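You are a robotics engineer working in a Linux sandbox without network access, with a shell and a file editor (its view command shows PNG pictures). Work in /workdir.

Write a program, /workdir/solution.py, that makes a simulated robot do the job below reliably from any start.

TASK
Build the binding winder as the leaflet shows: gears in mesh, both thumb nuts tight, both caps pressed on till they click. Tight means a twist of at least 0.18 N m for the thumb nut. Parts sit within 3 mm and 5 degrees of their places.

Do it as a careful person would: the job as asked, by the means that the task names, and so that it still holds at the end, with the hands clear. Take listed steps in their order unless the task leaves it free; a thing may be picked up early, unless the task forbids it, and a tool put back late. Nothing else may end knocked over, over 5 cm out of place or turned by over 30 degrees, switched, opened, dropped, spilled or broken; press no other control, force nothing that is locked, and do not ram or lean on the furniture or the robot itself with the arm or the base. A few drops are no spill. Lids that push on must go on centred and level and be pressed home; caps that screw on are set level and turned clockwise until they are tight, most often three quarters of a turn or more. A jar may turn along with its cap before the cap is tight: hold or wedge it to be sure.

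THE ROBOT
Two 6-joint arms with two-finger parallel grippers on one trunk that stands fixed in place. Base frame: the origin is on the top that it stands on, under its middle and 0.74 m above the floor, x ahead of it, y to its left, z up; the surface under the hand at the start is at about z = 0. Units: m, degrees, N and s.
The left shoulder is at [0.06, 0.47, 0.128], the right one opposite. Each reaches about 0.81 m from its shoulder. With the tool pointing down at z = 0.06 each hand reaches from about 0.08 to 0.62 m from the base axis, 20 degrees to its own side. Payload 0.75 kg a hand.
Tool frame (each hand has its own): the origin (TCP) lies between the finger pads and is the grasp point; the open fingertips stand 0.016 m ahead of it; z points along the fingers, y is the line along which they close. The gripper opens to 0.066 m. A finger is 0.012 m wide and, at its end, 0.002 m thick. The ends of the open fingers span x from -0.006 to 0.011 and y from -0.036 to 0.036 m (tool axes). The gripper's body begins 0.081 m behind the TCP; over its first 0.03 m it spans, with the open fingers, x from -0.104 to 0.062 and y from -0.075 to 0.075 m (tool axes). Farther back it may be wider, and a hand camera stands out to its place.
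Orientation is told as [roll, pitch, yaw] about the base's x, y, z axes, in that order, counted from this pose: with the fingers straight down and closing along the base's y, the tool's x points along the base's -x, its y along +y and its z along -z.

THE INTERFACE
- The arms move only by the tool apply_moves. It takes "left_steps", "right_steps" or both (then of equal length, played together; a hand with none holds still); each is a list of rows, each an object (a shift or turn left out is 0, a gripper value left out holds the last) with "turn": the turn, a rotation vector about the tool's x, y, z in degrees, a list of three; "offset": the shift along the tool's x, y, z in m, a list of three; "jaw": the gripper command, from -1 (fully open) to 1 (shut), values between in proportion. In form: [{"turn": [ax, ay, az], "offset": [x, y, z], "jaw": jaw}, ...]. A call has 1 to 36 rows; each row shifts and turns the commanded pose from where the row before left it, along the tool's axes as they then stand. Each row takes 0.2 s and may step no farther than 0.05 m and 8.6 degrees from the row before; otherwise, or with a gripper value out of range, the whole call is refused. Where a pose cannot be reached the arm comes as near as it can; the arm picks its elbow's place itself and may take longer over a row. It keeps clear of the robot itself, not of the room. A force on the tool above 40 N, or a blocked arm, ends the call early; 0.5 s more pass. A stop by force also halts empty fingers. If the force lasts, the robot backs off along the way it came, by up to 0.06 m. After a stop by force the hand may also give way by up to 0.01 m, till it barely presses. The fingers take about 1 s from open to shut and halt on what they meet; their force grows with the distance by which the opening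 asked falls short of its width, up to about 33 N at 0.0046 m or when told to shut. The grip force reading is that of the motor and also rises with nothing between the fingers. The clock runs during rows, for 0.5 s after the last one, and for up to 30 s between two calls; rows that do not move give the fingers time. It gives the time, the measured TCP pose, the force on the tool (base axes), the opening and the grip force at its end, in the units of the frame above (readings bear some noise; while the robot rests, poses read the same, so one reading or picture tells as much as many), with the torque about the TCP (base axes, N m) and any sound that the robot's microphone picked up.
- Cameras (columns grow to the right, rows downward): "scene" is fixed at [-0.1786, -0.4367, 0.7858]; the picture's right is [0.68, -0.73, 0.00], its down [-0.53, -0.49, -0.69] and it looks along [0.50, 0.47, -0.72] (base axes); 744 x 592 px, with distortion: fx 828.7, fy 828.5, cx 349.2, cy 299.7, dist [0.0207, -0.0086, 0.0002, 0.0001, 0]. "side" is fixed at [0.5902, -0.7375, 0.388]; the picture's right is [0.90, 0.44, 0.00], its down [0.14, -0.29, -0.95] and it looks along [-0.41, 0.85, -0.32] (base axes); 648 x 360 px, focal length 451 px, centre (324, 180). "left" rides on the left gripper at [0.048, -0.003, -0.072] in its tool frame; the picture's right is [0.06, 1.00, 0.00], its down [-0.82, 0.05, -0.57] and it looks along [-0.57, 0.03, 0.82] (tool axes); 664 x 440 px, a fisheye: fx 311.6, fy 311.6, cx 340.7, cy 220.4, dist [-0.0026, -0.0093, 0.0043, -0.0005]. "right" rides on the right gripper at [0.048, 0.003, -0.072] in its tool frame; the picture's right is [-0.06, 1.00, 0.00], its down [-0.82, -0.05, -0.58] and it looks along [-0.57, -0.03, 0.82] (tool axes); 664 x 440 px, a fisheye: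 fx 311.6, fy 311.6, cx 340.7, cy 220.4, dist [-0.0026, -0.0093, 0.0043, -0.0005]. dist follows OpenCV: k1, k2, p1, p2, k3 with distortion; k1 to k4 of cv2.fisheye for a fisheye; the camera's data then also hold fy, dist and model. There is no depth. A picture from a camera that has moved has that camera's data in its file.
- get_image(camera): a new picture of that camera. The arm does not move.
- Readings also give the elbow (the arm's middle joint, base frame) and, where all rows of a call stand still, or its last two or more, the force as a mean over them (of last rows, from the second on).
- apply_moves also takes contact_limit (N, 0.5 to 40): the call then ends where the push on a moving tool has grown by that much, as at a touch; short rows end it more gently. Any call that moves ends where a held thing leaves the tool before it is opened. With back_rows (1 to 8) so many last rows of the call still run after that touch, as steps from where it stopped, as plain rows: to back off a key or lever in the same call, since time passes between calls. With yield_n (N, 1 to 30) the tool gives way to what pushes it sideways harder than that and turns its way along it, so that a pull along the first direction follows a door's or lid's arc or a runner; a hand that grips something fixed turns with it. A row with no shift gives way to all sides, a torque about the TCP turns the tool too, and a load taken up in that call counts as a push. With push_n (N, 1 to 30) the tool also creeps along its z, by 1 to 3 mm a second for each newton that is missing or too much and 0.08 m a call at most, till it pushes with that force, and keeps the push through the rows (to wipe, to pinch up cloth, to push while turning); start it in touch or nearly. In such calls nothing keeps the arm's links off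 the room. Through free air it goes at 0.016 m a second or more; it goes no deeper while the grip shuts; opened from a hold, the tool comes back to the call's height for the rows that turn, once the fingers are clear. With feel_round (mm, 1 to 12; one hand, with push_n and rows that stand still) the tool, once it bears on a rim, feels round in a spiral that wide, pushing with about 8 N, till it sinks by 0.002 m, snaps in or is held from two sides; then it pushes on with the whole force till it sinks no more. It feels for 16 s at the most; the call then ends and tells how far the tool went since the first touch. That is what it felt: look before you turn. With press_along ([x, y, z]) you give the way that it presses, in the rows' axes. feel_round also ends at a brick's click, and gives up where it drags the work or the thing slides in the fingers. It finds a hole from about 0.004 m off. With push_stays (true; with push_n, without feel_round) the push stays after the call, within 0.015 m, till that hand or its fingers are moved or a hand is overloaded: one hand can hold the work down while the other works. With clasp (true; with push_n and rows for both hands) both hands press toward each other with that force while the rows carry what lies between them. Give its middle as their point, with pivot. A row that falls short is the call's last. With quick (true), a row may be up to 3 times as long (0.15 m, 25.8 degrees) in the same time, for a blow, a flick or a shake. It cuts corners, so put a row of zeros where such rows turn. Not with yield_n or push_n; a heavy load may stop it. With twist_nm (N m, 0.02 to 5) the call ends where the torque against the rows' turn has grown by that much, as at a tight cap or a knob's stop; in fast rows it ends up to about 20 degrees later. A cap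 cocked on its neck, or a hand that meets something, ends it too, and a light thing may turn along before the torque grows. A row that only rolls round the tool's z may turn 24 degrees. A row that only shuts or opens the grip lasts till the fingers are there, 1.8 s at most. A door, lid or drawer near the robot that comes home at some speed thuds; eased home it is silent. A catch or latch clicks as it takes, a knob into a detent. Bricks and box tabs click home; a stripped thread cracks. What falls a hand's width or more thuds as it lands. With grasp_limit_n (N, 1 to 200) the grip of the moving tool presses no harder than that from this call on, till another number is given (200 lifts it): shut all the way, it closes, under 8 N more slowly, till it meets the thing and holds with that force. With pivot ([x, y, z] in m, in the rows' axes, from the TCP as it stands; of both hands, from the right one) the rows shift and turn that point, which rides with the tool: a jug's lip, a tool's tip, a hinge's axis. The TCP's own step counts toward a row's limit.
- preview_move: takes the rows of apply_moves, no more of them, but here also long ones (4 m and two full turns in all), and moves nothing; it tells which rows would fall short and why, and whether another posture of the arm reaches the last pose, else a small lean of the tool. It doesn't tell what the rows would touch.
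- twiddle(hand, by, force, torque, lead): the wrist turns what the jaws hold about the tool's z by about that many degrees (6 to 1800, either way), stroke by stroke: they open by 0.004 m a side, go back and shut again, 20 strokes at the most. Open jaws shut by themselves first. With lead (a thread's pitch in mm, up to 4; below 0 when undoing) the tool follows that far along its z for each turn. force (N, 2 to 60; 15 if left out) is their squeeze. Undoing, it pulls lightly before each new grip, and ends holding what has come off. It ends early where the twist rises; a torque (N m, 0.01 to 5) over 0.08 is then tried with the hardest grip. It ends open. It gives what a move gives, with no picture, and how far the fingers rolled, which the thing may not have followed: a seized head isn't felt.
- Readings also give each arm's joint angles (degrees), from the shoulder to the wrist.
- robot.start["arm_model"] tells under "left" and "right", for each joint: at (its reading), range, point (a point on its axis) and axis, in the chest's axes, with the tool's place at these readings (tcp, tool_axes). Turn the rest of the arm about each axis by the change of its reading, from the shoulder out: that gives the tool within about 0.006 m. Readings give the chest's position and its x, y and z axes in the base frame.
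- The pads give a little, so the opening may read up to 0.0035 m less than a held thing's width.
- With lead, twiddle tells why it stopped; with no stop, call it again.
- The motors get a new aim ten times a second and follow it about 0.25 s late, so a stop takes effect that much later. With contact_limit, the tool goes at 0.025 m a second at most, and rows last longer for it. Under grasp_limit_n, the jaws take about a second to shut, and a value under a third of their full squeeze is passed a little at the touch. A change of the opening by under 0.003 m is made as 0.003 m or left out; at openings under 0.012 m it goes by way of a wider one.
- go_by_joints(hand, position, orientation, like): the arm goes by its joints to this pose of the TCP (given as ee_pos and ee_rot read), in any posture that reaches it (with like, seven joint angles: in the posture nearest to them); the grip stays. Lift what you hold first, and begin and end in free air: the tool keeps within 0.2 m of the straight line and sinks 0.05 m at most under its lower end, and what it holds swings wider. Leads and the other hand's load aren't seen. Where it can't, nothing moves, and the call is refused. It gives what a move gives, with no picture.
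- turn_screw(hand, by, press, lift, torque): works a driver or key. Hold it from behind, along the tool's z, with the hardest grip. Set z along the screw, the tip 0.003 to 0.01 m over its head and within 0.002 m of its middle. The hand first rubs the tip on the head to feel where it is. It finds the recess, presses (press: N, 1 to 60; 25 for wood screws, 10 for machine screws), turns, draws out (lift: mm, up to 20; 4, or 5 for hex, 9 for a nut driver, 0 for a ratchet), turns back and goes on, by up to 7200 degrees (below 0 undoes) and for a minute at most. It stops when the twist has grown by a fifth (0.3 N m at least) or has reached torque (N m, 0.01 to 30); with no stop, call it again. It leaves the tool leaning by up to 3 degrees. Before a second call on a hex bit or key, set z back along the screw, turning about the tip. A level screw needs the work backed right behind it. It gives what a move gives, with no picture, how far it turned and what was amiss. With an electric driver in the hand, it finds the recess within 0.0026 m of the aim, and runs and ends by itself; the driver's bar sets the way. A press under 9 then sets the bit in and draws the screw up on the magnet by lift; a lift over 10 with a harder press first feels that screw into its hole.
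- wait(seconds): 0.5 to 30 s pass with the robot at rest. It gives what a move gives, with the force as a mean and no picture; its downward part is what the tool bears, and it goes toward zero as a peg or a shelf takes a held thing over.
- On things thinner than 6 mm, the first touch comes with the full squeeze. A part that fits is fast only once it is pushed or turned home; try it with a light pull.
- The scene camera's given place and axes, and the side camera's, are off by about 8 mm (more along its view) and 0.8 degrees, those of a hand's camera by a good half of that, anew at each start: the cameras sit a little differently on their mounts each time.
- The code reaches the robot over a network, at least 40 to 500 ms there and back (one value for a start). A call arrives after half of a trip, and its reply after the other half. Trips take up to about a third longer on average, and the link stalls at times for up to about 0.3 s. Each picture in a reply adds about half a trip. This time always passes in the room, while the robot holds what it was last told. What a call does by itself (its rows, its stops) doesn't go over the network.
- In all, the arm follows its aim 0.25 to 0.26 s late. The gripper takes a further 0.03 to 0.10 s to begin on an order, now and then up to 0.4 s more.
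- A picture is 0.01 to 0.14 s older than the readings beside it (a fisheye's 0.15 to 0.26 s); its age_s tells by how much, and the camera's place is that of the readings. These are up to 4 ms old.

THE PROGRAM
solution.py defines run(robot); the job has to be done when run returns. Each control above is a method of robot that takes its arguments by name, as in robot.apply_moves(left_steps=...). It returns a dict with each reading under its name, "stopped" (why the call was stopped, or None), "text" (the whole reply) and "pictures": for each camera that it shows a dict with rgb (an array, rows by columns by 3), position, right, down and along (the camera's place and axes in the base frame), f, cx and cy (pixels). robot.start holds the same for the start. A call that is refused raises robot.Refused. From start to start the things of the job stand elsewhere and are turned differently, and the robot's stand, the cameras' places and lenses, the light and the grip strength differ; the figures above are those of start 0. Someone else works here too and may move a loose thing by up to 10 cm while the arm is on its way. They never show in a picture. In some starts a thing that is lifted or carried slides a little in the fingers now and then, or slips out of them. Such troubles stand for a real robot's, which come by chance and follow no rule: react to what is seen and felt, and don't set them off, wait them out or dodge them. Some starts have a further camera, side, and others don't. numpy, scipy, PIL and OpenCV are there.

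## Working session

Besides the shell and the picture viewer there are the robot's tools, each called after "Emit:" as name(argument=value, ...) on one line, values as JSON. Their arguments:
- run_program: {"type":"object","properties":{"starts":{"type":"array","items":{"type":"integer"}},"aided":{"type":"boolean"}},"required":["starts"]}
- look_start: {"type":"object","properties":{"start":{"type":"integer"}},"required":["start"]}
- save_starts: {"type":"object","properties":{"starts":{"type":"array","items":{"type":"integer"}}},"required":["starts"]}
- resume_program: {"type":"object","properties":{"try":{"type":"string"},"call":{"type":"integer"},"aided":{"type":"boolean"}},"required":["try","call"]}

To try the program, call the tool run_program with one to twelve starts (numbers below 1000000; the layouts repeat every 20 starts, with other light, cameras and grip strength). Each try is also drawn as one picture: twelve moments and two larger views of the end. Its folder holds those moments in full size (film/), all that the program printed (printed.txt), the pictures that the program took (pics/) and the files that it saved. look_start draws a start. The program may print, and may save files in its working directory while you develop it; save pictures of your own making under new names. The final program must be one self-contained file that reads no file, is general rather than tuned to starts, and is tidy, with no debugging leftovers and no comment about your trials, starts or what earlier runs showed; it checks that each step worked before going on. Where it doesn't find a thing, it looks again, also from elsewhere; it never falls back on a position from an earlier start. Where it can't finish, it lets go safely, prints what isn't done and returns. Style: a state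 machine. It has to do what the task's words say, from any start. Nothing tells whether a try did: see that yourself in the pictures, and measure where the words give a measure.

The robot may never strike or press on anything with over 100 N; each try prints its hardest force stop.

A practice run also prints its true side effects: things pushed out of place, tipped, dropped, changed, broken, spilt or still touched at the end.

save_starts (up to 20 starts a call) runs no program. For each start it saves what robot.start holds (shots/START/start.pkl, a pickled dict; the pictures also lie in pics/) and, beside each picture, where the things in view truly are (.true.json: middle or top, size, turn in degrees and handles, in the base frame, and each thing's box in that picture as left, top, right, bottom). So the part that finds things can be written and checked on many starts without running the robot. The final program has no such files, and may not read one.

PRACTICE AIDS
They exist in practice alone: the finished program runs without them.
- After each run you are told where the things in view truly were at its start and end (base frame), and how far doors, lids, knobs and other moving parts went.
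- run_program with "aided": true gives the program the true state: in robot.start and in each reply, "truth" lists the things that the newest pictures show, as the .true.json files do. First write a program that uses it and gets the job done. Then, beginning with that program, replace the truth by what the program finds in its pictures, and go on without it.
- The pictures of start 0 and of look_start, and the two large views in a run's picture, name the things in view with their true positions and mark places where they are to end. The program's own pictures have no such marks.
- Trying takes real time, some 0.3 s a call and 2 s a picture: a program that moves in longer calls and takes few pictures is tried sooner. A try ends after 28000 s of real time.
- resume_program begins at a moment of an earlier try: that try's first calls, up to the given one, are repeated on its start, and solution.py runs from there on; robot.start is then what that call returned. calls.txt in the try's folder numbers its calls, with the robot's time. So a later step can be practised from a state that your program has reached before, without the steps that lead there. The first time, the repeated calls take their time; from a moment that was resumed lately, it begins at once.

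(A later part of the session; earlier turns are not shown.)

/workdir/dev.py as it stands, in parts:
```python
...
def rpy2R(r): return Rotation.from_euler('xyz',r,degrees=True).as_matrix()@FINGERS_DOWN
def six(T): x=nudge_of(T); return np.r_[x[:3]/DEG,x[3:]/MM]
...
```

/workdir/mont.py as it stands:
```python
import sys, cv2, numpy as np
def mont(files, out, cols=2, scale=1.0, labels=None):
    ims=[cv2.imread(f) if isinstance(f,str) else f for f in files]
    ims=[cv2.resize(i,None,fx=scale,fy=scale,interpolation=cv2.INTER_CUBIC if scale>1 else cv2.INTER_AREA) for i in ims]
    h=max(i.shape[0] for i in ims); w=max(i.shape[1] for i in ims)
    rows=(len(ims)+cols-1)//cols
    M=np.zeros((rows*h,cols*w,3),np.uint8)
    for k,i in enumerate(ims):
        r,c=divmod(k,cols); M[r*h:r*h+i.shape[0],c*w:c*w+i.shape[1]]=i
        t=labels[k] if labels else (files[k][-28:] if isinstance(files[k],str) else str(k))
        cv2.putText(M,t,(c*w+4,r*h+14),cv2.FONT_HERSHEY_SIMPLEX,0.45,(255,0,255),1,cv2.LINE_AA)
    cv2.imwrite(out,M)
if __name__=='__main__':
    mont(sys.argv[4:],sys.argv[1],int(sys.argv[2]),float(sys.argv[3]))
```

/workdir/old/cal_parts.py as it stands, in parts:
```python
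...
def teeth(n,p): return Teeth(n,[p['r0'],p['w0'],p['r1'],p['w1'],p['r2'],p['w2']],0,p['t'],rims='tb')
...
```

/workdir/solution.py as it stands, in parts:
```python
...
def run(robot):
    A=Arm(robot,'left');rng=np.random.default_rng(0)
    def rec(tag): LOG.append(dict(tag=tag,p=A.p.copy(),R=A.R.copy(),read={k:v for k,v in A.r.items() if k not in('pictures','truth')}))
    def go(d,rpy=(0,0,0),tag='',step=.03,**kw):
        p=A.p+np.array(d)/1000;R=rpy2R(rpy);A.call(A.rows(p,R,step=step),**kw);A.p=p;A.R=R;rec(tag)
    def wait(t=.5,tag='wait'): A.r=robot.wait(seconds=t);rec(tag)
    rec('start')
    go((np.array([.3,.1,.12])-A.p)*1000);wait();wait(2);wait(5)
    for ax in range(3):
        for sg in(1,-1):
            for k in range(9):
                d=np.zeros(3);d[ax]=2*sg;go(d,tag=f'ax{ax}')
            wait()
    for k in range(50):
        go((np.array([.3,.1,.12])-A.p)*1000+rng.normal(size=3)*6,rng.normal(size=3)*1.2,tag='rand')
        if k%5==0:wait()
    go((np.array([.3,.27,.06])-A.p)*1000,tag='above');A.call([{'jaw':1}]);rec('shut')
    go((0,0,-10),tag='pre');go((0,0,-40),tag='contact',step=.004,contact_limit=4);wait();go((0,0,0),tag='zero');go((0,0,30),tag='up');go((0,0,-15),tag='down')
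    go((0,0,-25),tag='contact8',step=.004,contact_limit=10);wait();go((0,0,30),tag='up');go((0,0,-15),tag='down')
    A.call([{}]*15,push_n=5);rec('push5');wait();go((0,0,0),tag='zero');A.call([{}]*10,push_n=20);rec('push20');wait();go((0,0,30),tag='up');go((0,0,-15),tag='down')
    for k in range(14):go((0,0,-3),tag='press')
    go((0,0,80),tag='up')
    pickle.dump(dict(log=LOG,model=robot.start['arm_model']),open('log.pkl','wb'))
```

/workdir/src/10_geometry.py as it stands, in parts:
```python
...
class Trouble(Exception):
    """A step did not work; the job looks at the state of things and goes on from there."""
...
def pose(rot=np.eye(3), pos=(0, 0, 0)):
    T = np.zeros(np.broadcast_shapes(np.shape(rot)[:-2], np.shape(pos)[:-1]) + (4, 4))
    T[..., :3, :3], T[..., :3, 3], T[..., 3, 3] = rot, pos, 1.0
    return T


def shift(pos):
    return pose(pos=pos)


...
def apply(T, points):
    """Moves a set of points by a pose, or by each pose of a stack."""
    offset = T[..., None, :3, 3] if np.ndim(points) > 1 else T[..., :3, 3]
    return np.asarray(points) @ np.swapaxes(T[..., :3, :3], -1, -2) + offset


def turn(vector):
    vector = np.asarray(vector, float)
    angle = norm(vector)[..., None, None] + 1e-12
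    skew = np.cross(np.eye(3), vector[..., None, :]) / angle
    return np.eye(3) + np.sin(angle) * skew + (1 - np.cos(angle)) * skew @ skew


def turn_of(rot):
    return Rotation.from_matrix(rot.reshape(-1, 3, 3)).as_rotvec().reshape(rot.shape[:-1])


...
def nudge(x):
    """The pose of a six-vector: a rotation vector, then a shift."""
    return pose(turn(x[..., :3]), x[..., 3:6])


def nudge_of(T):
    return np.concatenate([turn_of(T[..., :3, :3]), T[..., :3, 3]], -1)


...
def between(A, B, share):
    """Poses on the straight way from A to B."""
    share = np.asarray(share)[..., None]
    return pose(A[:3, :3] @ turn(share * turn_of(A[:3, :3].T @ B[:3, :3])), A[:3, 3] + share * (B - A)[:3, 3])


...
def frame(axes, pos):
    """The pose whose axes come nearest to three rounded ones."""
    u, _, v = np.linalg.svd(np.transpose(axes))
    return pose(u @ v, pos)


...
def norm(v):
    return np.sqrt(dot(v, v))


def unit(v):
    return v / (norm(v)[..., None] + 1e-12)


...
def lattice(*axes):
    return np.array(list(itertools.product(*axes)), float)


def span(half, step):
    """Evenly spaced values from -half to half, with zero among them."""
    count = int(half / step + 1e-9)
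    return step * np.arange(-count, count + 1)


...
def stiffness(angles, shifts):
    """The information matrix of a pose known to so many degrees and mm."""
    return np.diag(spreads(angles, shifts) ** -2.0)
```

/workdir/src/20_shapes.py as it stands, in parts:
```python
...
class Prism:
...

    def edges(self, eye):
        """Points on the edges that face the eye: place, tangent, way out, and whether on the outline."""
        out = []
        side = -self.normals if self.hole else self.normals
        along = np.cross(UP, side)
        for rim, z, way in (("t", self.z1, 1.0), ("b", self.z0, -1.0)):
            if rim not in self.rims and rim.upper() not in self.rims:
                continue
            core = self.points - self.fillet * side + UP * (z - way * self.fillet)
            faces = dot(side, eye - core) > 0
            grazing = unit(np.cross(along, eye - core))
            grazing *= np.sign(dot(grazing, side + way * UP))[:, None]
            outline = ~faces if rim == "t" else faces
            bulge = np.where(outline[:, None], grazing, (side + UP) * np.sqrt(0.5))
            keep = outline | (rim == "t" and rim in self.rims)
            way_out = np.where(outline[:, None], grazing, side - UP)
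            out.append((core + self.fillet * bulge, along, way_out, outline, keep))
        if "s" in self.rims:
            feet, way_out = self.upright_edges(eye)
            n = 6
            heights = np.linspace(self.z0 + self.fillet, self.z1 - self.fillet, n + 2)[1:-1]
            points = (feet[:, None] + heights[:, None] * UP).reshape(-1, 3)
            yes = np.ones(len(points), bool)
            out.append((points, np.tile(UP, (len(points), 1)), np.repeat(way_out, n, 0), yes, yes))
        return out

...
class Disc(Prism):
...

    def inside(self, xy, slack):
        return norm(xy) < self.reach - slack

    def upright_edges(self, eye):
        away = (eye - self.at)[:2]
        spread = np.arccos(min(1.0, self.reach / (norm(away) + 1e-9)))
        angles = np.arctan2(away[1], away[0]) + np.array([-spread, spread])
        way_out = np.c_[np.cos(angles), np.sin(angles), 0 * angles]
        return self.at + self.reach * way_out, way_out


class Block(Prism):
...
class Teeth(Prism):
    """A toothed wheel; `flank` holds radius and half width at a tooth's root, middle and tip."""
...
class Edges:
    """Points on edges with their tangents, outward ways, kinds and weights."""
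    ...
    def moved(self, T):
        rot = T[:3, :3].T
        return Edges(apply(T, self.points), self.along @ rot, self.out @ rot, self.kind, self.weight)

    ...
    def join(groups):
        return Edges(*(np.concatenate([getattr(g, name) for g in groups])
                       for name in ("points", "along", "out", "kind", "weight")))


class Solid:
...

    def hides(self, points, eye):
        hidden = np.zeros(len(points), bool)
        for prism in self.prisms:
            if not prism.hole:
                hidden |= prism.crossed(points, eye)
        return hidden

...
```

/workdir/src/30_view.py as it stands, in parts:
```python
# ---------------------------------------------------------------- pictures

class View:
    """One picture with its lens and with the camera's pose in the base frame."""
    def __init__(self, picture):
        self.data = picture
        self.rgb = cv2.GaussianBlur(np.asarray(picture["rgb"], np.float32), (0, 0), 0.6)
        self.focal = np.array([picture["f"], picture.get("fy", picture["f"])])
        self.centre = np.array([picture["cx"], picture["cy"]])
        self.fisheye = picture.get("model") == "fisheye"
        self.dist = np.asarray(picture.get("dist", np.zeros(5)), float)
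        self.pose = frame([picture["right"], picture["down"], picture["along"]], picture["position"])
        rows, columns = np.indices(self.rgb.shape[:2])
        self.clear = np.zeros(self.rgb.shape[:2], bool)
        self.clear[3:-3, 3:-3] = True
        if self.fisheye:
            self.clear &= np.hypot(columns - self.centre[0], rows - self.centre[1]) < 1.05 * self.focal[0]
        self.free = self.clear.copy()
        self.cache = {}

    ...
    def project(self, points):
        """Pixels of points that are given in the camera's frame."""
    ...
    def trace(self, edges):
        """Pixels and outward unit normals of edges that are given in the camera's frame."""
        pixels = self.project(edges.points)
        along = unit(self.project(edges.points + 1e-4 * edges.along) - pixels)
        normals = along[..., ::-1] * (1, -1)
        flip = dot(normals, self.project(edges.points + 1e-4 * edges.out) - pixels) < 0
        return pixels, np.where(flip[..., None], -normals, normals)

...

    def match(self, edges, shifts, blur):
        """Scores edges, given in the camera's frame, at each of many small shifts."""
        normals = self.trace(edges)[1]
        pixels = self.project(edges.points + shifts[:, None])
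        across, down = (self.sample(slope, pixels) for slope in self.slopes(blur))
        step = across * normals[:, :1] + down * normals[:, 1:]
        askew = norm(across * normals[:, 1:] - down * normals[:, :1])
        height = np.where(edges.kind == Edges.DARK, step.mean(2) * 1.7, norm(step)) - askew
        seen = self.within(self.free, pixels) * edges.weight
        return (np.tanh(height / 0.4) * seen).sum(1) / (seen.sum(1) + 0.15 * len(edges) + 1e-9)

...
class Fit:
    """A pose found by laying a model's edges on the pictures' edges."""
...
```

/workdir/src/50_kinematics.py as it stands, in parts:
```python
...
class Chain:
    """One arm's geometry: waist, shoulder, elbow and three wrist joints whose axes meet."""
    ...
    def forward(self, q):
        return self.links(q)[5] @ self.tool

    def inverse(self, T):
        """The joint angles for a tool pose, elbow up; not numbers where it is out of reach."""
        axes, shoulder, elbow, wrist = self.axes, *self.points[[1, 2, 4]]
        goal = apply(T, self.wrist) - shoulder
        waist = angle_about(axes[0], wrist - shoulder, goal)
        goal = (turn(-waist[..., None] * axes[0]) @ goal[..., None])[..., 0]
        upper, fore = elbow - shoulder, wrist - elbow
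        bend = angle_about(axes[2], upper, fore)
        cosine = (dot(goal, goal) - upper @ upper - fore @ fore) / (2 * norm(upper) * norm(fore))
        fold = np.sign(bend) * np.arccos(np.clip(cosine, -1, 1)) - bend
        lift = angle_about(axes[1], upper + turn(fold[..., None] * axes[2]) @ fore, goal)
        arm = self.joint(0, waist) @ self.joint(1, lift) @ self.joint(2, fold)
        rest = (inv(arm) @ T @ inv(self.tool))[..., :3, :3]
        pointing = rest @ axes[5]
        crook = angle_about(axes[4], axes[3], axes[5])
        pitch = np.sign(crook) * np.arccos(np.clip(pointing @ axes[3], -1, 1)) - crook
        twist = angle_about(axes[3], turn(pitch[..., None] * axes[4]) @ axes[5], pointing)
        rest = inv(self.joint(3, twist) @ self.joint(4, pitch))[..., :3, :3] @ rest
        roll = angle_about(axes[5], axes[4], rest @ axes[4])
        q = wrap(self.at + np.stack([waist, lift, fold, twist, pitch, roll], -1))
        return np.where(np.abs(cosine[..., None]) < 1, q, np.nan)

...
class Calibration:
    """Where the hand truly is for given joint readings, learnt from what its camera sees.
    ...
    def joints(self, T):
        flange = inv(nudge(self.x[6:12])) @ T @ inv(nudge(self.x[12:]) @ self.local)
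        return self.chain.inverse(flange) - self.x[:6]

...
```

View /workdir/view/a.png

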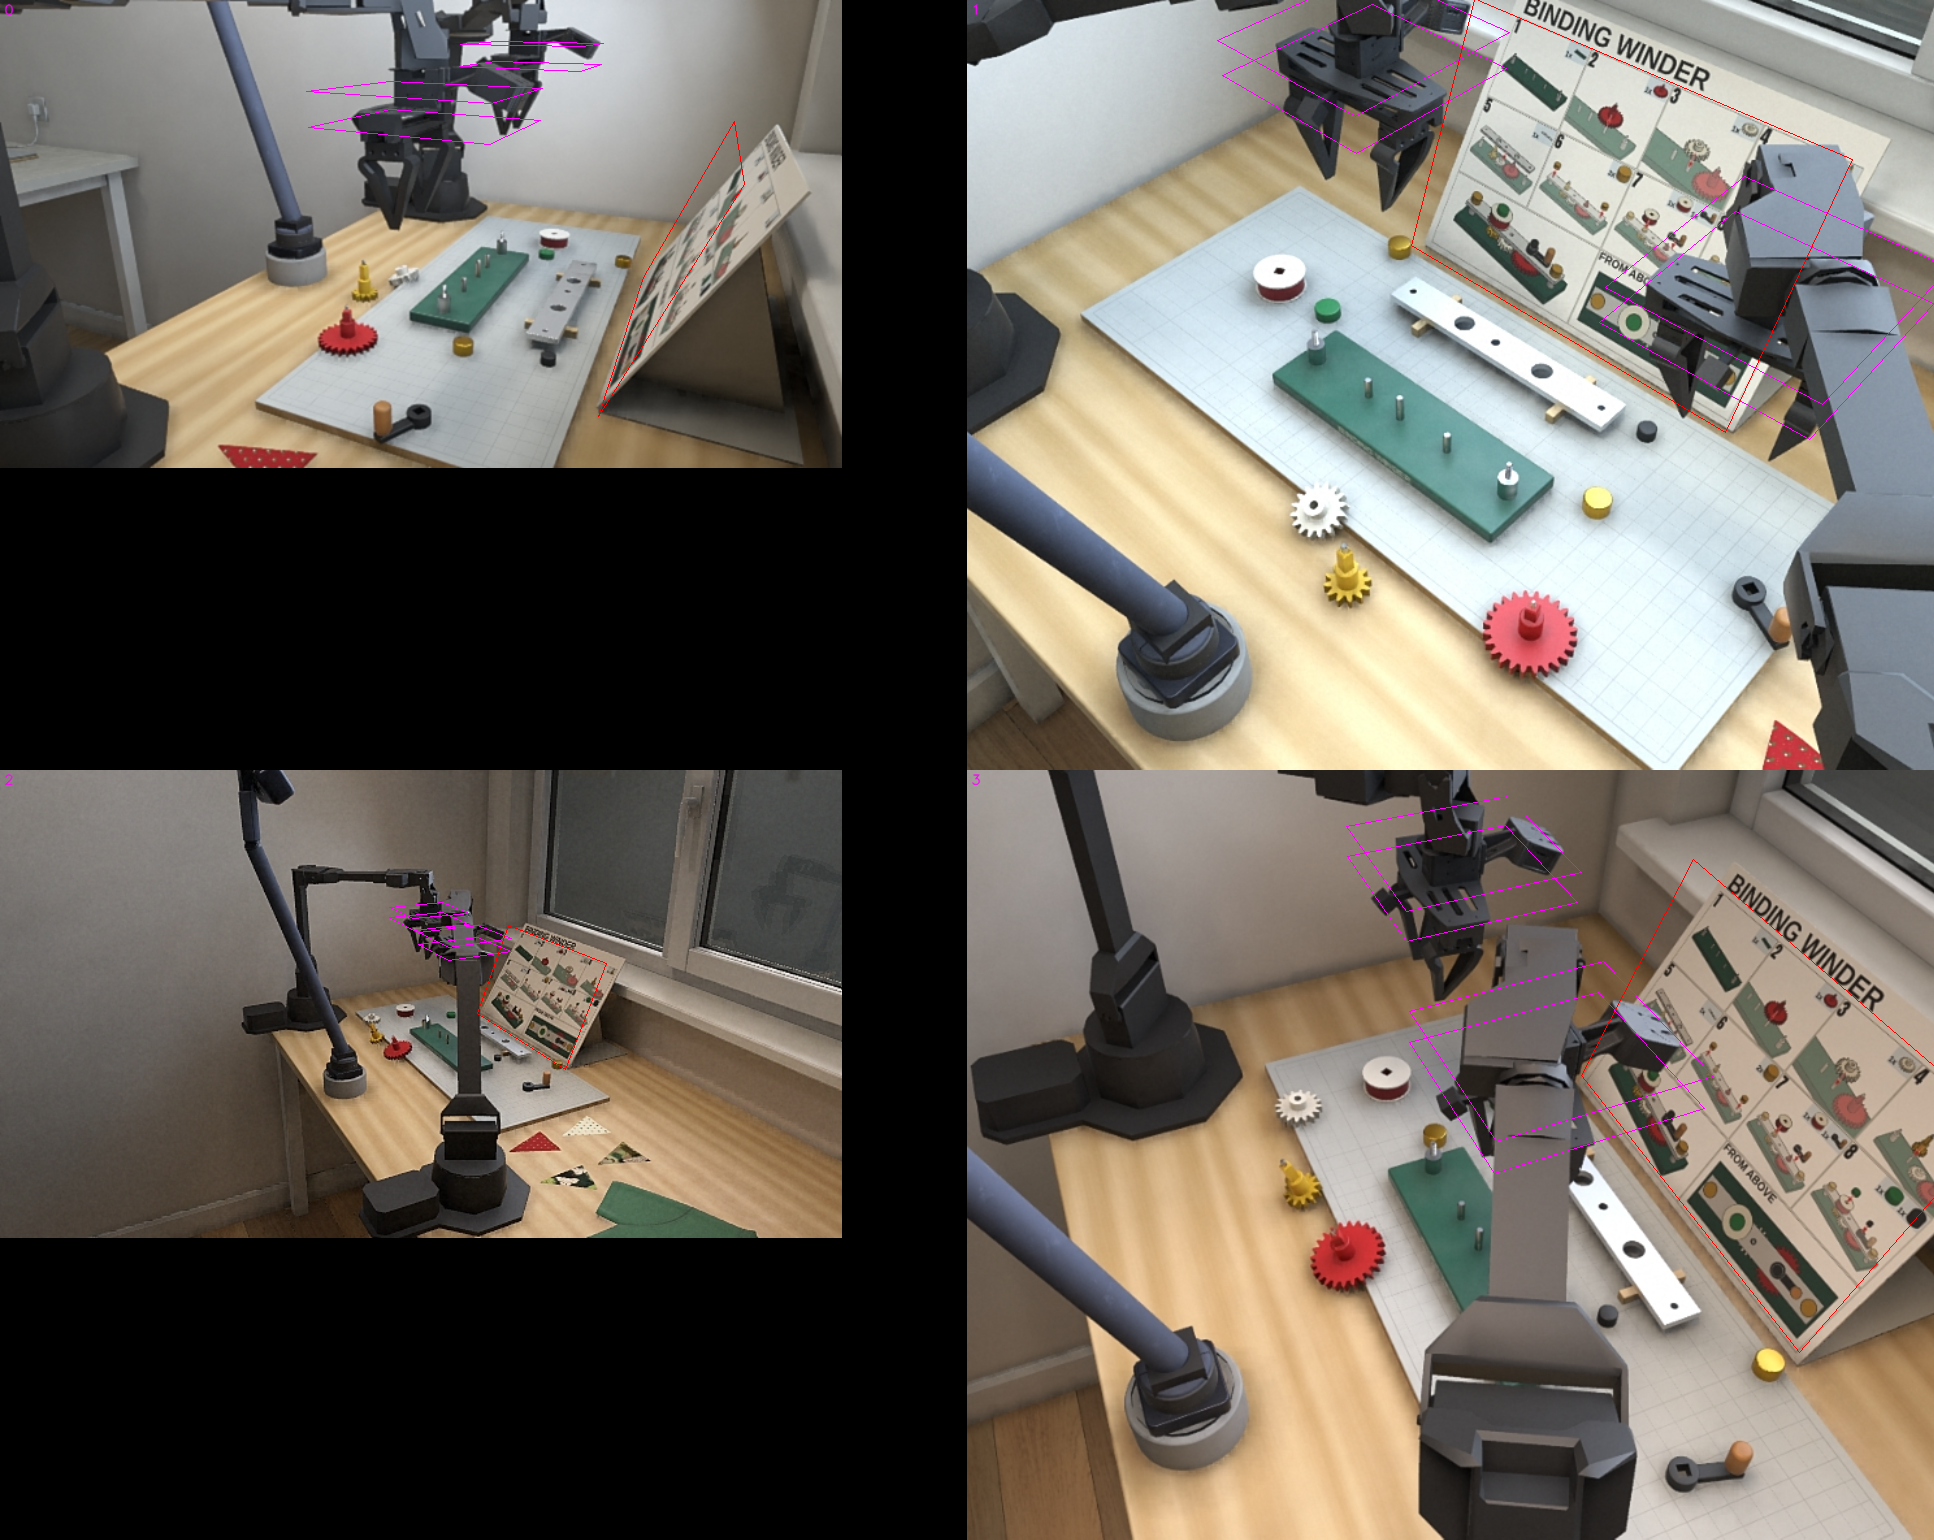

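```bash
cd /workdir; python3 - <<'E'
import re
s=open('src/30_view.py').read()
s=s.replace('''    def match(self, edges, shifts, blur):
        """Scores edges, given in the camera's frame, at each of many small shifts."""
        normals = self.trace(edges)[1]
        pixels = self.project(edges.points + shifts[:, None])
''','''    def match(self, edges, poses, blur):
        """Scores a model's edges at each of many poses, all near the first, in the camera's frame."""
        normals = self.trace(edges.moved(poses[0]))[1]
        pixels = self.project(apply(poses, edges.points))
''')
s=s.replace("        self.data = picture\n","")
open('src/30_view.py','w').write(s)
s=open('src/20_shapes.py').read()
s=s.replace('''    def inside(self, xy, slack):
        return norm(xy) < self.reach - slack
''','''    def outside(self, xy):
        return norm(xy) - self.reach
''').replace('''    def inside(self, xy, slack):
        return (np.abs(xy) < self.half - slack).all(-1)
''','''    def outside(self, xy):
        beyond = np.abs(xy) - self.half
        return norm(np.maximum(beyond, 0)) + np.minimum(beyond.max(-1), 0)
''').replace('''    def inside(self, xy, slack):
        angle, radius''','''    def outside(self, xy):
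        return norm(xy) - self.reach

    def inside(self, xy, slack):
        angle, radius''').replace('''    def edges(self, eye):
        """Points on the edges that face''','''    def inside(self, xy, slack):
        return self.outside(xy) < -slack

    def distance(self, points):
        aside = self.outside((points - self.at)[..., :2])
        above = np.maximum(points[..., 2] - self.z1, self.z0 - points[..., 2])
        return np.hypot(np.maximum(aside, 0), np.maximum(above, 0)) + np.minimum(np.maximum(aside, above), 0)

    def edges(self, eye):
        """Points on the edges that face''').replace('''    def hides(self, points, eye):
        hidden''','''    def distance(self, points):
        return np.min([prism.distance(points) for prism in self.prisms if not prism.hole], 0)

    def hides(self, points, eye):
        hidden''')
open('src/20_shapes.py','w').write(s)
E
cat > src/40_parts.py <<'E'

# ---------------------------------------------------------------- the kit, the board and the hand

AXLES = {"large gear": -51.5, "middle gear": 9.0, "small gear": 51.5}
STUDS = (-125.0, 125.0)


def pin(diameter, z0, z1, at):
    """A steel pin with a chamfered tip."""
    return (Disc(diameter, z0, z1 - 1, at=at, rims="s"), Disc(diameter - 2, z1 - 1, z1, at=at, count=10, rims="t"))


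def tall_gear(teeth, hub_top, square_top, peg, peg_top):
    return Solid(teeth, Disc(19.6, 10, hub_top, count=32, fillet=0.5, paint=teeth.paint),
                 Block(10, 10, hub_top, square_top, counts=(4, 4)),
                 Disc(peg, square_top, peg_top, count=12, fillet=0.8, rims="Ts"))


BOARD = Solid(Block(320, 760, 0, 12, counts=(30, 70), rims="t"))
BASE = Solid(Block(88.6, 288.4, 2, 18, fillet=2, rims="Tb", counts=(20, 50), paint="teal"),
             *(part for y, top in zip(AXLES.values(), (40.2, 46.2, 40.2)) for part in pin(7.8, 18, top, (0, y))),
             *(Disc(17.9, 18, 40.1, at=(0, y), count=20, rims="ts") for y in STUDS),
             *(part for y in STUDS for part in pin(6, 40.1, 58.1, (0, y))))
PLATE = Solid(Block(40, 280.1, 0, 8.2, fillet=0.5, rims="Tb", counts=(10, 45), paint="white"),
              *(Disc(size, 0, 8.2, at=(0, y), count=count, hole=True) for size, y, count in
                ((7.1, -125, 12), (21.7, -51.5, 24), (9.1, 8.8, 14), (21.7, 51.5, 24), (7.1, 125, 12))))
LARGE_GEAR = tall_gear(Teeth(24, (32.43, 2.72, 35.96, 1.98, 38.61, 0.88), 0, 10, rims="tb", paint="red"),
                       31.5, 43.4, 3.9, 52)
SMALL_GEAR = tall_gear(Teeth(12, (14.28, 2.7, 17.96, 1.96, 20.48, 0.86), 0, 10, rims="tb", paint="yellow"),
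                       31.2, 53.3, 5.95, 62)
MIDDLE_GEAR = Solid(Teeth(16, (20.31, 2.68, 23.97, 2.0, 26.63, 0.93), 0, 10, rims="tb", paint="white"),
                    Disc(20, 10, 20.9, count=32, fillet=0.5), Disc(8.3, 0, 20.9, count=16, hole=True))
REEL = Solid(Disc(56.1, 0, 2.05, count=48, rims="tb"), Disc(50.8, 2.05, 21.6, count=48, rims="bs"),
             Disc(56.1, 21.6, 23.66, count=48, rims="tb", paint="white"),
             Block(10.67, 10.67, 0, 23.66, counts=(6, 6), hole=True))
CRANK = Solid(Disc(25.7, 0, 13.4, count=32, fillet=0.6, paint="black"),
              Block(10.6, 10.6, 0, 13.4, counts=(5, 5), hole=True),
              Block(41.4, 13, 0.3, 7.6, at=(30.7, 0), counts=(14, 5), fillet=0.5, paint="black"),
              Disc(17.8, 7.6, 40.8, at=(43.9, 0), count=24, fillet=5.4, rims="Tbs", paint="wood"))
NUT = Solid(Disc(25.9, 0, 15.5, count=40, fillet=0.94, paint="yellow"))
CRANK_CAP = Solid(Disc(18.6, 0, 12.8, count=40, fillet=1.3, paint="black"))
REEL_CAP = Solid(Disc(27.7, 0, 12.9, count=40, fillet=1.2, paint="green"))


def grid_lines():
    """The board's printed grid, sampled between its crossings."""
    groups = []
    for along, across, length, width in ((X, Y, 150, 370), (Y, X, 370, 150)):
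        lines, marks = span(width, 20), span(length, 20)
        spots = lattice(np.r_[marks - 7, marks + 7], lines) * MM
        points = spots[:, :1] * along + spots[:, 1:] * across + UP * BOARD.height
        groups.append(Edges(points, np.tile(along, (len(points), 1)), np.tile(across, (len(points), 1)), Edges.LINE, 0.5))
    return Edges.join(groups)


GRID = grid_lines()

# A finger's edges in the tool's frame, y counted from its pad: two ends, the way out, samples.
FINGER_EDGES = (((-1.65, 0.2, 13.86), (-10.77, 2.71, -10.89), (-1, -1, 0), 16),
                ((-11.68, 2.95, -13.44), (-20.19, 5.27, -36.94), (-1, -1, 0), 14),
                ((7.99, 0.1, 15.51), (0.5, 0.0, 15.31), (0, -1, 1), 10),
                ((9.06, 3.07, 13.0), (18.41, 23.65, -33.98), (1, 0, 0), 28),
                ((7.9, 5.82, -33.12), (9.82, 6.97, -43.42), (-1, 0, 0), 10),
                ((12.19, 7.04, -45.81), (17.92, 7.7, -51.87), (-1, 0, -1), 10),
                ((16.0, 7.76, -56.16), (6.01, 7.88, -56.07), (0, 0, 1), 12),
                ((-3.7, 13.89, -17.21), (-9.84, 21.18, -34.84), (1, 1, 0), 12))
FINGER_OUTLINE = np.array([[-32, 6, -60], [-21, 4, -37], [-2.6, -0.3, 16], [9, -0.3, 16], [10, 2.5, 16], [21, 25, -36],
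                           [28, 26, -44], [31, 30, -49], [31, 120, -49], [0, 120, -75], [-32, 60, -75]]) * MM
FINGERTIP = np.array([3.0, 0.0, 15.5]) * MM
WIDE_OPEN = 66 * MM


def both_fingers(points, gap):
    return [(points + Y * gap / 2) * (1, side, 1) for side in (-1, 1)]


def finger_edges(gap):
    groups = []
    for a, b, out, count in FINGER_EDGES:
        lines = np.linspace(a, b, count) * MM
        for points, way in zip(both_fingers(lines, gap), both_fingers(np.tile(out, (count, 1)), 0)):
            groups.append(Edges(points, np.tile(unit(points[1] - points[0]), (count, 1)), unit(way), Edges.DARK))
    return Edges.join(groups)


def hand_points(gap):
    """Points on the fingers, the gripper's body and its cameras, for keeping them clear of things."""
    tip, root = np.array([[[-2, 0, 15.5], [9, 0, 15.5], [9, 3, 15.5], [-2, 3, 15.5]],
                          [[-24, 6, -45], [21, 6, -45], [21, 30, -45], [-24, 30, -45]]]) * MM
    finger = np.linspace(tip, root, 9).reshape(-1, 3)
    body = np.vstack([lattice(span(30, 30), span(75, 25), (-65, -100)), lattice((45, 62), span(15, 15), (-62, -90)),
                      lattice((-104, -70), span(28, 28), (-85, -140)), lattice(span(35, 35), span(35, 35), (-200,))])
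    return np.vstack(both_fingers(finger, gap) + [body * MM])

E
cat > src/55_arm.py <<'E'

# ---------------------------------------------------------------- arms

class Arm:
    """Moves one arm by true poses, leading each joint's aim by as much as friction holds that joint back."""
    LEAD = np.array([[0.17, 0.6, 0.55, 0.2, 0.22, 0.15], [-0.17, -1.1, -0.55, -0.2, -0.22, -0.15]]) * DEG
    SLACK = np.array([0.02, 0.02, 0.02, 0.04, 0.04, 0.1]) * DEG

    def __init__(self, robot, side):
        start = robot.start
        self.robot, self.side = robot, side
        self.chain = Chain(start["arm_model"][side], frame(start["chest axes"], start["chest position"]))
        self.calibration = Calibration(self.chain)
        self.lead = self.LEAD.copy()
        self.note(start)
        self.aim = self.q
        self.told_mount = inv(self.read) @ View(start["pictures"][side]).pose
        self.mount = self.told_mount
        self.load = None

    def note(self, reply):
        rot = Rotation.from_euler("xyz", reply[f"{self.side}_ee_rot"], degrees=True).as_matrix()
        self.read = pose(rot @ FINGERS_DOWN, reply[f"{self.side}_ee_pos"])
        self.q = self.chain.inverse(self.read)
        self.gap = reply[f"{self.side}_finger_gap"]
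        self.force = np.array(reply[f"{self.side}_wrist_force"])
        self.reply = reply

    @property
    def tool(self):
        return self.calibration.tool(self.q)

    def room(self, poses):
        """How far the joints stay from their ends and the arm from being stretched; below zero if out of reach."""
        q = self.calibration.joints(poses)
        return np.minimum(self.chain.room(q) - 3 * DEG, np.nan_to_num(q[..., 2] - 27 * DEG, nan=-1.0))

    def rows(self, poses):
        """The rows for a path, the joints' aims at its end, and the way in which each joint last went."""
        if self.room(poses).min() < -2 * DEG:
            raise Trouble(f"the {self.side} hand cannot reach that far")
        q, aim, way = self.q, self.aim, np.zeros(6)
        aims = [aim]
        for target in self.calibration.joints(poses):
            moving = np.abs(target - q) > self.SLACK
            way = np.where(moving, np.sign(target - q), way)
            aim = np.where(moving, target + np.where(way > 0, *self.lead), aim)
            q = np.where(moving, target, q)
            aims.append(aim)
        commands = self.chain.forward(np.array(aims))
        rows = []
        for a, b in zip(commands, commands[1:]):
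            size = nudge_of(inv(a) @ b)
            pieces = between(a, b, np.linspace(0, 1, 2 + int(max(norm(size[:3]) / (8.4 * DEG), norm(size[3:]) / 0.049))))
            rows += [{"turn": (x[:3] / DEG).tolist(), "offset": x[3:].tolist()}
                     for x in nudge_of(inv(pieces[:-1]) @ pieces[1:])]
        return rows, aim, way

    def play(self, rows, **limits):
        """Plays rows; gives the reason if they were stopped."""
        for first in range(0, len(rows), 36):
            reply = self.robot.apply_moves(**{f"{self.side}_steps": rows[first:first + 36]}, **limits)
            self.note(reply)
            stopped = reply["stopped"] or next((key for key in reply if "out of reach" in key), None)
            if stopped:
                self.aim = self.q
                return stopped
        return None

    def path(self, stops, pace):
        """Poses through the stops, easing in and out of each."""
        poses = []
        for a, b in zip([self.tool, *stops], stops):
            size = nudge_of(inv(a) @ b)
            count = int(np.ceil(1.3 * max(norm(size[:3]) / (6.5 * DEG), norm(size[3:]) / pace) + 1e-6))
            share = np.arange(1, count + 1) / count
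            poses.append(between(a, b, share - 0.7 * np.sin(2 * np.pi * share) / (2 * np.pi)))
        return np.concatenate(poses)

    def move(self, *stops, pace=30 * MM, rest=0, gap=None, free=True, **limits):
        """Goes through true tool poses; gives the reason if it was stopped. Free moves teach it the friction."""
        rows, aim, way = self.rows(self.path(stops, pace))
        if gap is not None:
            rows[0]["jaw"] = self.jaw(gap)
        stopped = self.play(rows + [{}] * rest, **limits)
        if not stopped:
            self.aim = aim
        if free and not stopped:
            for lead, usual, sign in zip(self.lead, self.LEAD, (1, -1)):
                lead += 0.7 * (way == sign) * (aim - self.q - lead)
                np.clip(lead, usual - 1.2 * DEG, usual + 1.2 * DEG, out=lead)
        return stopped

    def leaning(self, tool, point):
        """Tilts a pose a little about a point, so that the wrist alone makes up a small sideways error."""
        lever = apply(tool, self.chain.wrist) - point
        aside = (apply(self.tool, self.chain.wrist) - point - lever) * (1, 1, 0)
        tilt = np.cross(lever, aside) / dot(lever, lever)
        tilt *= min(1.0, 0.5 * DEG / (norm(tilt) + 1e-9))
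        return shift(point) @ pose(turn(tilt)) @ shift(-point) @ tool

    def settle(self, tool, point=FINGERTIP, sideways=0.3 * MM, upward=0.7 * MM, tries=6):
        """Corrects until a point that rides with the tool has come to its place."""
        goal = apply(tool, point)
        for _ in range(tries):
            miss = goal - apply(self.tool, point)
            if norm(miss[:2]) < sideways and abs(miss[2]) < upward and norm(turn_of((inv(tool) @ self.tool)[:3, :3])) < DEG:
                break
            aim = shift(-UP * miss[2] * (abs(miss[2]) < upward)) @ tool
            stopped = self.move(self.leaning(aim, apply(aim, point)), pace=10 * MM, rest=2)
            if stopped:
                raise Trouble(f"the {self.side} hand was stopped: {stopped}")

    @staticmethod
    def jaw(gap):
        return float(np.clip(1 - 2 * gap / WIDE_OPEN, -1, 1))

    def grip(self, gap, **limits):
        self.play([{"jaw": self.jaw(gap)}, {}], **limits)

    def picture(self):
        """A picture of the hand's camera, with the pose that the calibration expects and the fingers masked."""
        view = View(self.robot.get_image(camera=self.side)["pictures"][self.side])
        self.q = self.chain.inverse(view.pose @ inv(self.told_mount))
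        view.pose = self.tool @ self.mount
        hidden = np.zeros(view.clear.shape, np.uint8)
        for outline in both_fingers(FINGER_OUTLINE, self.gap):
            points = np.linspace(outline, np.roll(outline, -1, 0), 8, axis=1).reshape(-1, 3)
            cv2.fillPoly(hidden, [np.int32(view.project(apply(inv(self.mount), points)))], 1)
        view.free = view.clear & (cv2.dilate(hidden, np.ones((5, 5), np.uint8)) == 0)
        return view

    def find_mount(self, picture):
        """Measures how the camera sits on the hand from where it sees the open fingers."""
        view, edges, told = View(picture), finger_edges(self.gap), inv(self.told_mount)
        guesses = shift(lattice(span(10, 1.25), span(10, 1.25), span(18, 2)) * MM) @ told
        guess = guesses[np.argmax(view.match(edges[::2], guesses, 3))]
        fit = Fit([(view, np.eye(4), lambda eye: edges)], guess, stiffness(0.5, 4), centre=told)
        self.mount = inv(fit.pose)
        return fit.share > 0.5

E
cat > build.sh <<'E'
#!/bin/bash
# usage: build.sh [extra dev files...]
cd /workdir; cat src/*.py "$@" > solution.py; python3 -m py_compile solution.py && wc -l solution.py
E
chmod +x build.sh
cat > t.py <<'E'
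from dev import *
class R: pass
for s in range(0,20,3):
    r=R();r.start=pickle.load(open(f'shots/{s}/start.pkl','rb'))
    for side in('left','right'):
        a=Arm(r,side);t=time.time();ok=a.find_mount(r.start['pictures'][side]);print(s,side,ok,six(a.mount@inv(a.told_mount)),six(a.told_mount),'%.2f'%(time.time()-t))
E
python3 t.py
```

```text
0 left True [-0.11  0.12  0.03 -0.43 -3.45  3.66] [-28.05 -26.4   83.7   47.82  -2.49 -71.72] 0.20
0 right True [-0.4  -0.1  -0.33 -1.4   3.69  5.74] [-26.89 -28.5   90.27  47.86   3.12 -71.85] 0.16
3 left True [-0.71  0.12  0.13  2.97  0.56 -4.54] [-28.06 -26.63  83.66  48.09  -2.99 -72.01] 0.14
3 right True [ 0.05  0.14 -0.08 -4.59  3.06  3.62] [-26.9  -28.68  90.22  47.84   2.29 -71.54] 0.14
6 left True [ 0.53 -0.34 -0.3  -3.31 -2.25  8.78] [-28.06 -26.56  83.67  46.46  -3.11 -71.57] 0.13
6 right True [  0.22  -0.13   0.16   3.38  -1.1  -12.4 ] [-26.85 -28.58  90.25  46.81   3.21 -71.83] 0.12
9 left True [ 0.33 -0.07 -0.08  0.67 -2.69  1.75] [-28.05 -26.48  83.68  46.62  -2.6  -71.73] 0.11
9 right True [ 0.12 -0.48  0.27  2.96  2.78  0.18] [-26.83 -28.54  90.25  47.25   3.5  -71.66] 0.13
12 left True [ 0.11 -0.24 -0.27 -4.18  1.5   3.56] [-28.07 -26.4   83.63  47.15  -2.86 -71.54] 0.13
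12 right True [ 0.62 -0.29 -0.18  2.68 -1.96 -0.81] [-26.82 -28.51  90.24  46.98   3.25 -71.53] 0.12
15 left True [ 0.38 -0.   -0.34 -6.71  0.9   6.32] [-28.07 -26.45  83.58  47.93  -2.55 -71.64] 0.14
15 right True [-0.48 -0.37  0.04  3.3  -2.25 -4.82] [-26.9  -28.57  90.18  47.93   2.67 -71.54] 0.13
18 left True [-0.33 -0.35 -0.08  6.06 -2.46 -1.51] [-28.18 -26.55  83.54  48.06  -2.67 -71.46] 0.13
18 right True [-0.35 -0.29 -0.28  1.87 -2.85 -4.93] [-26.97 -28.62  90.2   48.23   2.63 -71.54] 0.13
```

```bash
cd /workdir; cat > t.py <<'E'
from dev import *
np.set_printoptions(precision=3)
D=pickle.load(open('runs/004_start0/log.pkl','rb'));L=D['log']
for side in('left','right'):
    ch=Chain(D['model'][side],shift([0,0,.128]));LL=[l for l in L if l['side']==side]
    E=np.array([pose(rpy2R(l['read'][side+'_ee_rot']),l['read'][side+'_ee_pos']) for l in LL]);C=np.array([View(l['pic']).pose for l in LL])
    M=nudge(nudge_of(inv(E)@C).mean(0));Qe=ch.inverse(E)/DEG;Qc=ch.inverse(C@inv(M))/DEG;Qj=np.array([l['read'][side+'_joint angles'] for l in LL])[:,ch.USED]
    print(side,'e-c',np.std(Qe-Qc,0),'e-j',np.std(Qe-Qj,0),'c-j',np.std(Qc-Qj,0),np.std((E-C@inv(M))[:,:3,3],0)*1000)
    for nm,Q in(('e',Qe),('c',Qc)):
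        per=np.linspace(.06,.2,20000)
        for j in (0,1,2):
            a=np.abs(np.exp(2j*np.pi*Q[:,j,None]/per).mean(0));print(nm,j,per[a.argmax()].round(4),a.max().round(2),np.abs(np.exp(2j*np.pi*Q[:,j]/(360/4096)).mean()).round(2))
    if side=='right':print(np.c_[Qe,Qc][-5:])
D=pickle.load(open('runs/005_start6/log.pkl','rb'));L=D['log'];ch=Chain(D['model']['left'],shift([0,0,.128]))
Q=ch.inverse(np.array([pose(rpy2R(l['read']['left_ee_rot']),l['read']['left_ee_pos']) for l in L]))/DEG
for j in range(6):
    per=np.linspace(.06,.2,20000);a=np.abs(np.exp(2j*np.pi*Q[:,j,None]/per).mean(0));print(j,per[a.argmax()].round(4),a.max().round(2))
for l,q in list(zip(L,Q))[:16]:print(l['tag'],l['read']['left_ee_pos'],l['read']['left_ee_rot'],l['read']['left_joint angles'],q)
E
python3 t.py
```

```text
left e-c [0.032 0.118 0.194 0.124 0.125 0.087] e-j [0.035 0.054 0.069 0.048 0.06  0.051] c-j [0.037 0.104 0.178 0.14  0.124 0.075] [0.368 0.389 0.36 ]
e 0 0.1536 0.48 0.15
e 1 0.1557 0.47 0.14
e 2 0.1309 0.47 0.32
c 0 0.095 0.55 0.08
c 1 0.1366 0.49 0.04
c 2 0.0714 0.51 0.04
right e-c [0.058 0.086 0.162 0.162 0.09  0.121] e-j [0.041 0.052 0.105 0.044 0.057 0.057] c-j [0.047 0.103 0.197 0.168 0.115 0.101] [0.37  0.489 0.298]
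e 0 0.0875 0.49 0.2
e 1 0.1427 0.6 0.32
e 2 0.1036 0.57 0.13
c 0 0.1332 0.72 0.03
c 1 0.1972 0.63 0.23
c 2 0.0722 0.57 0.03
[[ 44.177  -1.386 107.222   0.334  75.37   38.239  44.208  -1.321 107.05    0.477  75.506  38.297]
 [ 44.211  -0.967 106.694   0.509  75.856  38.226  44.224  -0.975 106.642   0.481  75.88   38.286]
 [ 44.248  -0.955 106.618   0.446  75.84   38.28   44.224  -0.977 106.599   0.483  75.884  38.286]
 [ 44.202  -0.984 106.593   0.526  75.834  38.216  44.213  -0.953 106.566   0.483  75.858  38.271]
 [ 44.191  -0.951 106.533   0.525  75.86   38.205  44.226  -0.936 106.521   0.481  75.849  38.283]]
0 0.1456 0.24
1 0.1407 0.21
2 0.0644 0.27
3 0.1863 0.25
4 0.1603 0.22
5 0.0726 0.22
start [0.3635, 0.2047, 0.2276] [0.6, 0.7, -0.2] [41.1, 9.2, 0.0, 78.4, 0.1, 93.3, 40.9] [41.144  9.19  78.414  0.04  93.362 40.903]
 [0.3008, 0.0994, 0.1244] [-0.4, -0.3, -0.1] [57.0, 17.9, 0.0, 85.8, 0.0, 75.8, 56.9] [56.987 17.899 85.826  0.008 75.809 56.846]
wait [0.3006, 0.0998, 0.1233] [-0.4, -0.3, 0.0] [57.0, 17.9, 0.0, 86.0, 0.0, 75.6, 56.9] [56.981 17.867 86.092  0.007 75.576 56.94 ]
wait [0.3005, 0.0999, 0.1225] [-0.3, -0.3, 0.0] [57.0, 17.9, 0.0, 86.1, 0.0, 75.6, 56.9] [57.009 17.933 86.149 -0.049 75.537 56.983]
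wait [0.3001, 0.1002, 0.1215] [-0.2, -0.2, -0.1] [57.0, 18.0, 0.0, 86.2, -0.1, 75.6, 56.9] [57.018 17.983 86.27  -0.018 75.505 56.885]
ax0 [0.3002, 0.1002, 0.121] [-0.1, -0.2, -0.1] [57.0, 18.1, 0.0, 86.2, -0.1, 75.6, 56.9] [57.032 18.072 86.234 -0.075 75.536 56.913]
ax0 [0.3017, 0.1007, 0.12] [0.0, -0.1, 0.0] [56.8, 18.2, 0.0, 86.1, -0.1, 75.6, 56.8] [56.82  18.285 86.107 -0.044 75.588 56.794]
ax0 [0.3039, 0.1008, 0.1203] [0.0, -0.1, -0.1] [56.6, 18.5, 0.0, 85.8, -0.1, 75.7, 56.5] [56.574 18.482 85.748 -0.044 75.749 56.448]
ax0 [0.3061, 0.1002, 0.1209] [0.0, -0.2, -0.1] [56.4, 18.7, 0.0, 85.3, -0.1, 75.9, 56.3] [56.417 18.741 85.236 -0.13  75.947 56.312]
ax0 [0.3078, 0.0999, 0.1212] [0.0, -0.1, -0.1] [56.2, 19.0, 0.0, 84.9, -0.1, 76.1, 56.1] [56.219 18.99  84.797 -0.044 76.192 56.092]
ax0 [0.3102, 0.0995, 0.1215] [0.0, -0.1, -0.1] [56.0, 19.3, 0.0, 84.3, -0.1, 76.4, 55.9] [55.992 19.293 84.274 -0.044 76.412 55.865]
ax0 [0.3127, 0.1, 0.1218] [0.0, -0.1, -0.1] [55.7, 19.5, 0.0, 83.9, -0.1, 76.5, 55.6] [55.691 19.468 83.947 -0.043 76.564 55.564]
ax0 [0.3141, 0.1005, 0.1211] [0.1, -0.1, -0.1] [55.5, 19.6, 0.0, 83.9, -0.1, 76.5, 55.4] [55.532 19.627 83.84  -0.102 76.594 55.419]
ax0 [0.316, 0.101, 0.1213] [0.0, -0.1, -0.1] [55.3, 19.7, 0.0, 83.7, -0.1, 76.6, 55.2] [55.271 19.69  83.703 -0.043 76.585 55.144]
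wait [0.3163, 0.1009, 0.1214] [0.0, -0.1, -0.1] [55.3, 19.7, 0.0, 83.6, -0.1, 76.6, 55.2] [55.247 19.734 83.616 -0.043 76.628 55.12 ]
ax0 [0.3163, 0.1008, 0.1215] [0.0, -0.1, -0.1] [55.3, 19.7, 0.0, 83.6, -0.1, 76.6, 55.2] [55.254 19.745 83.579 -0.043 76.653 55.127]
```

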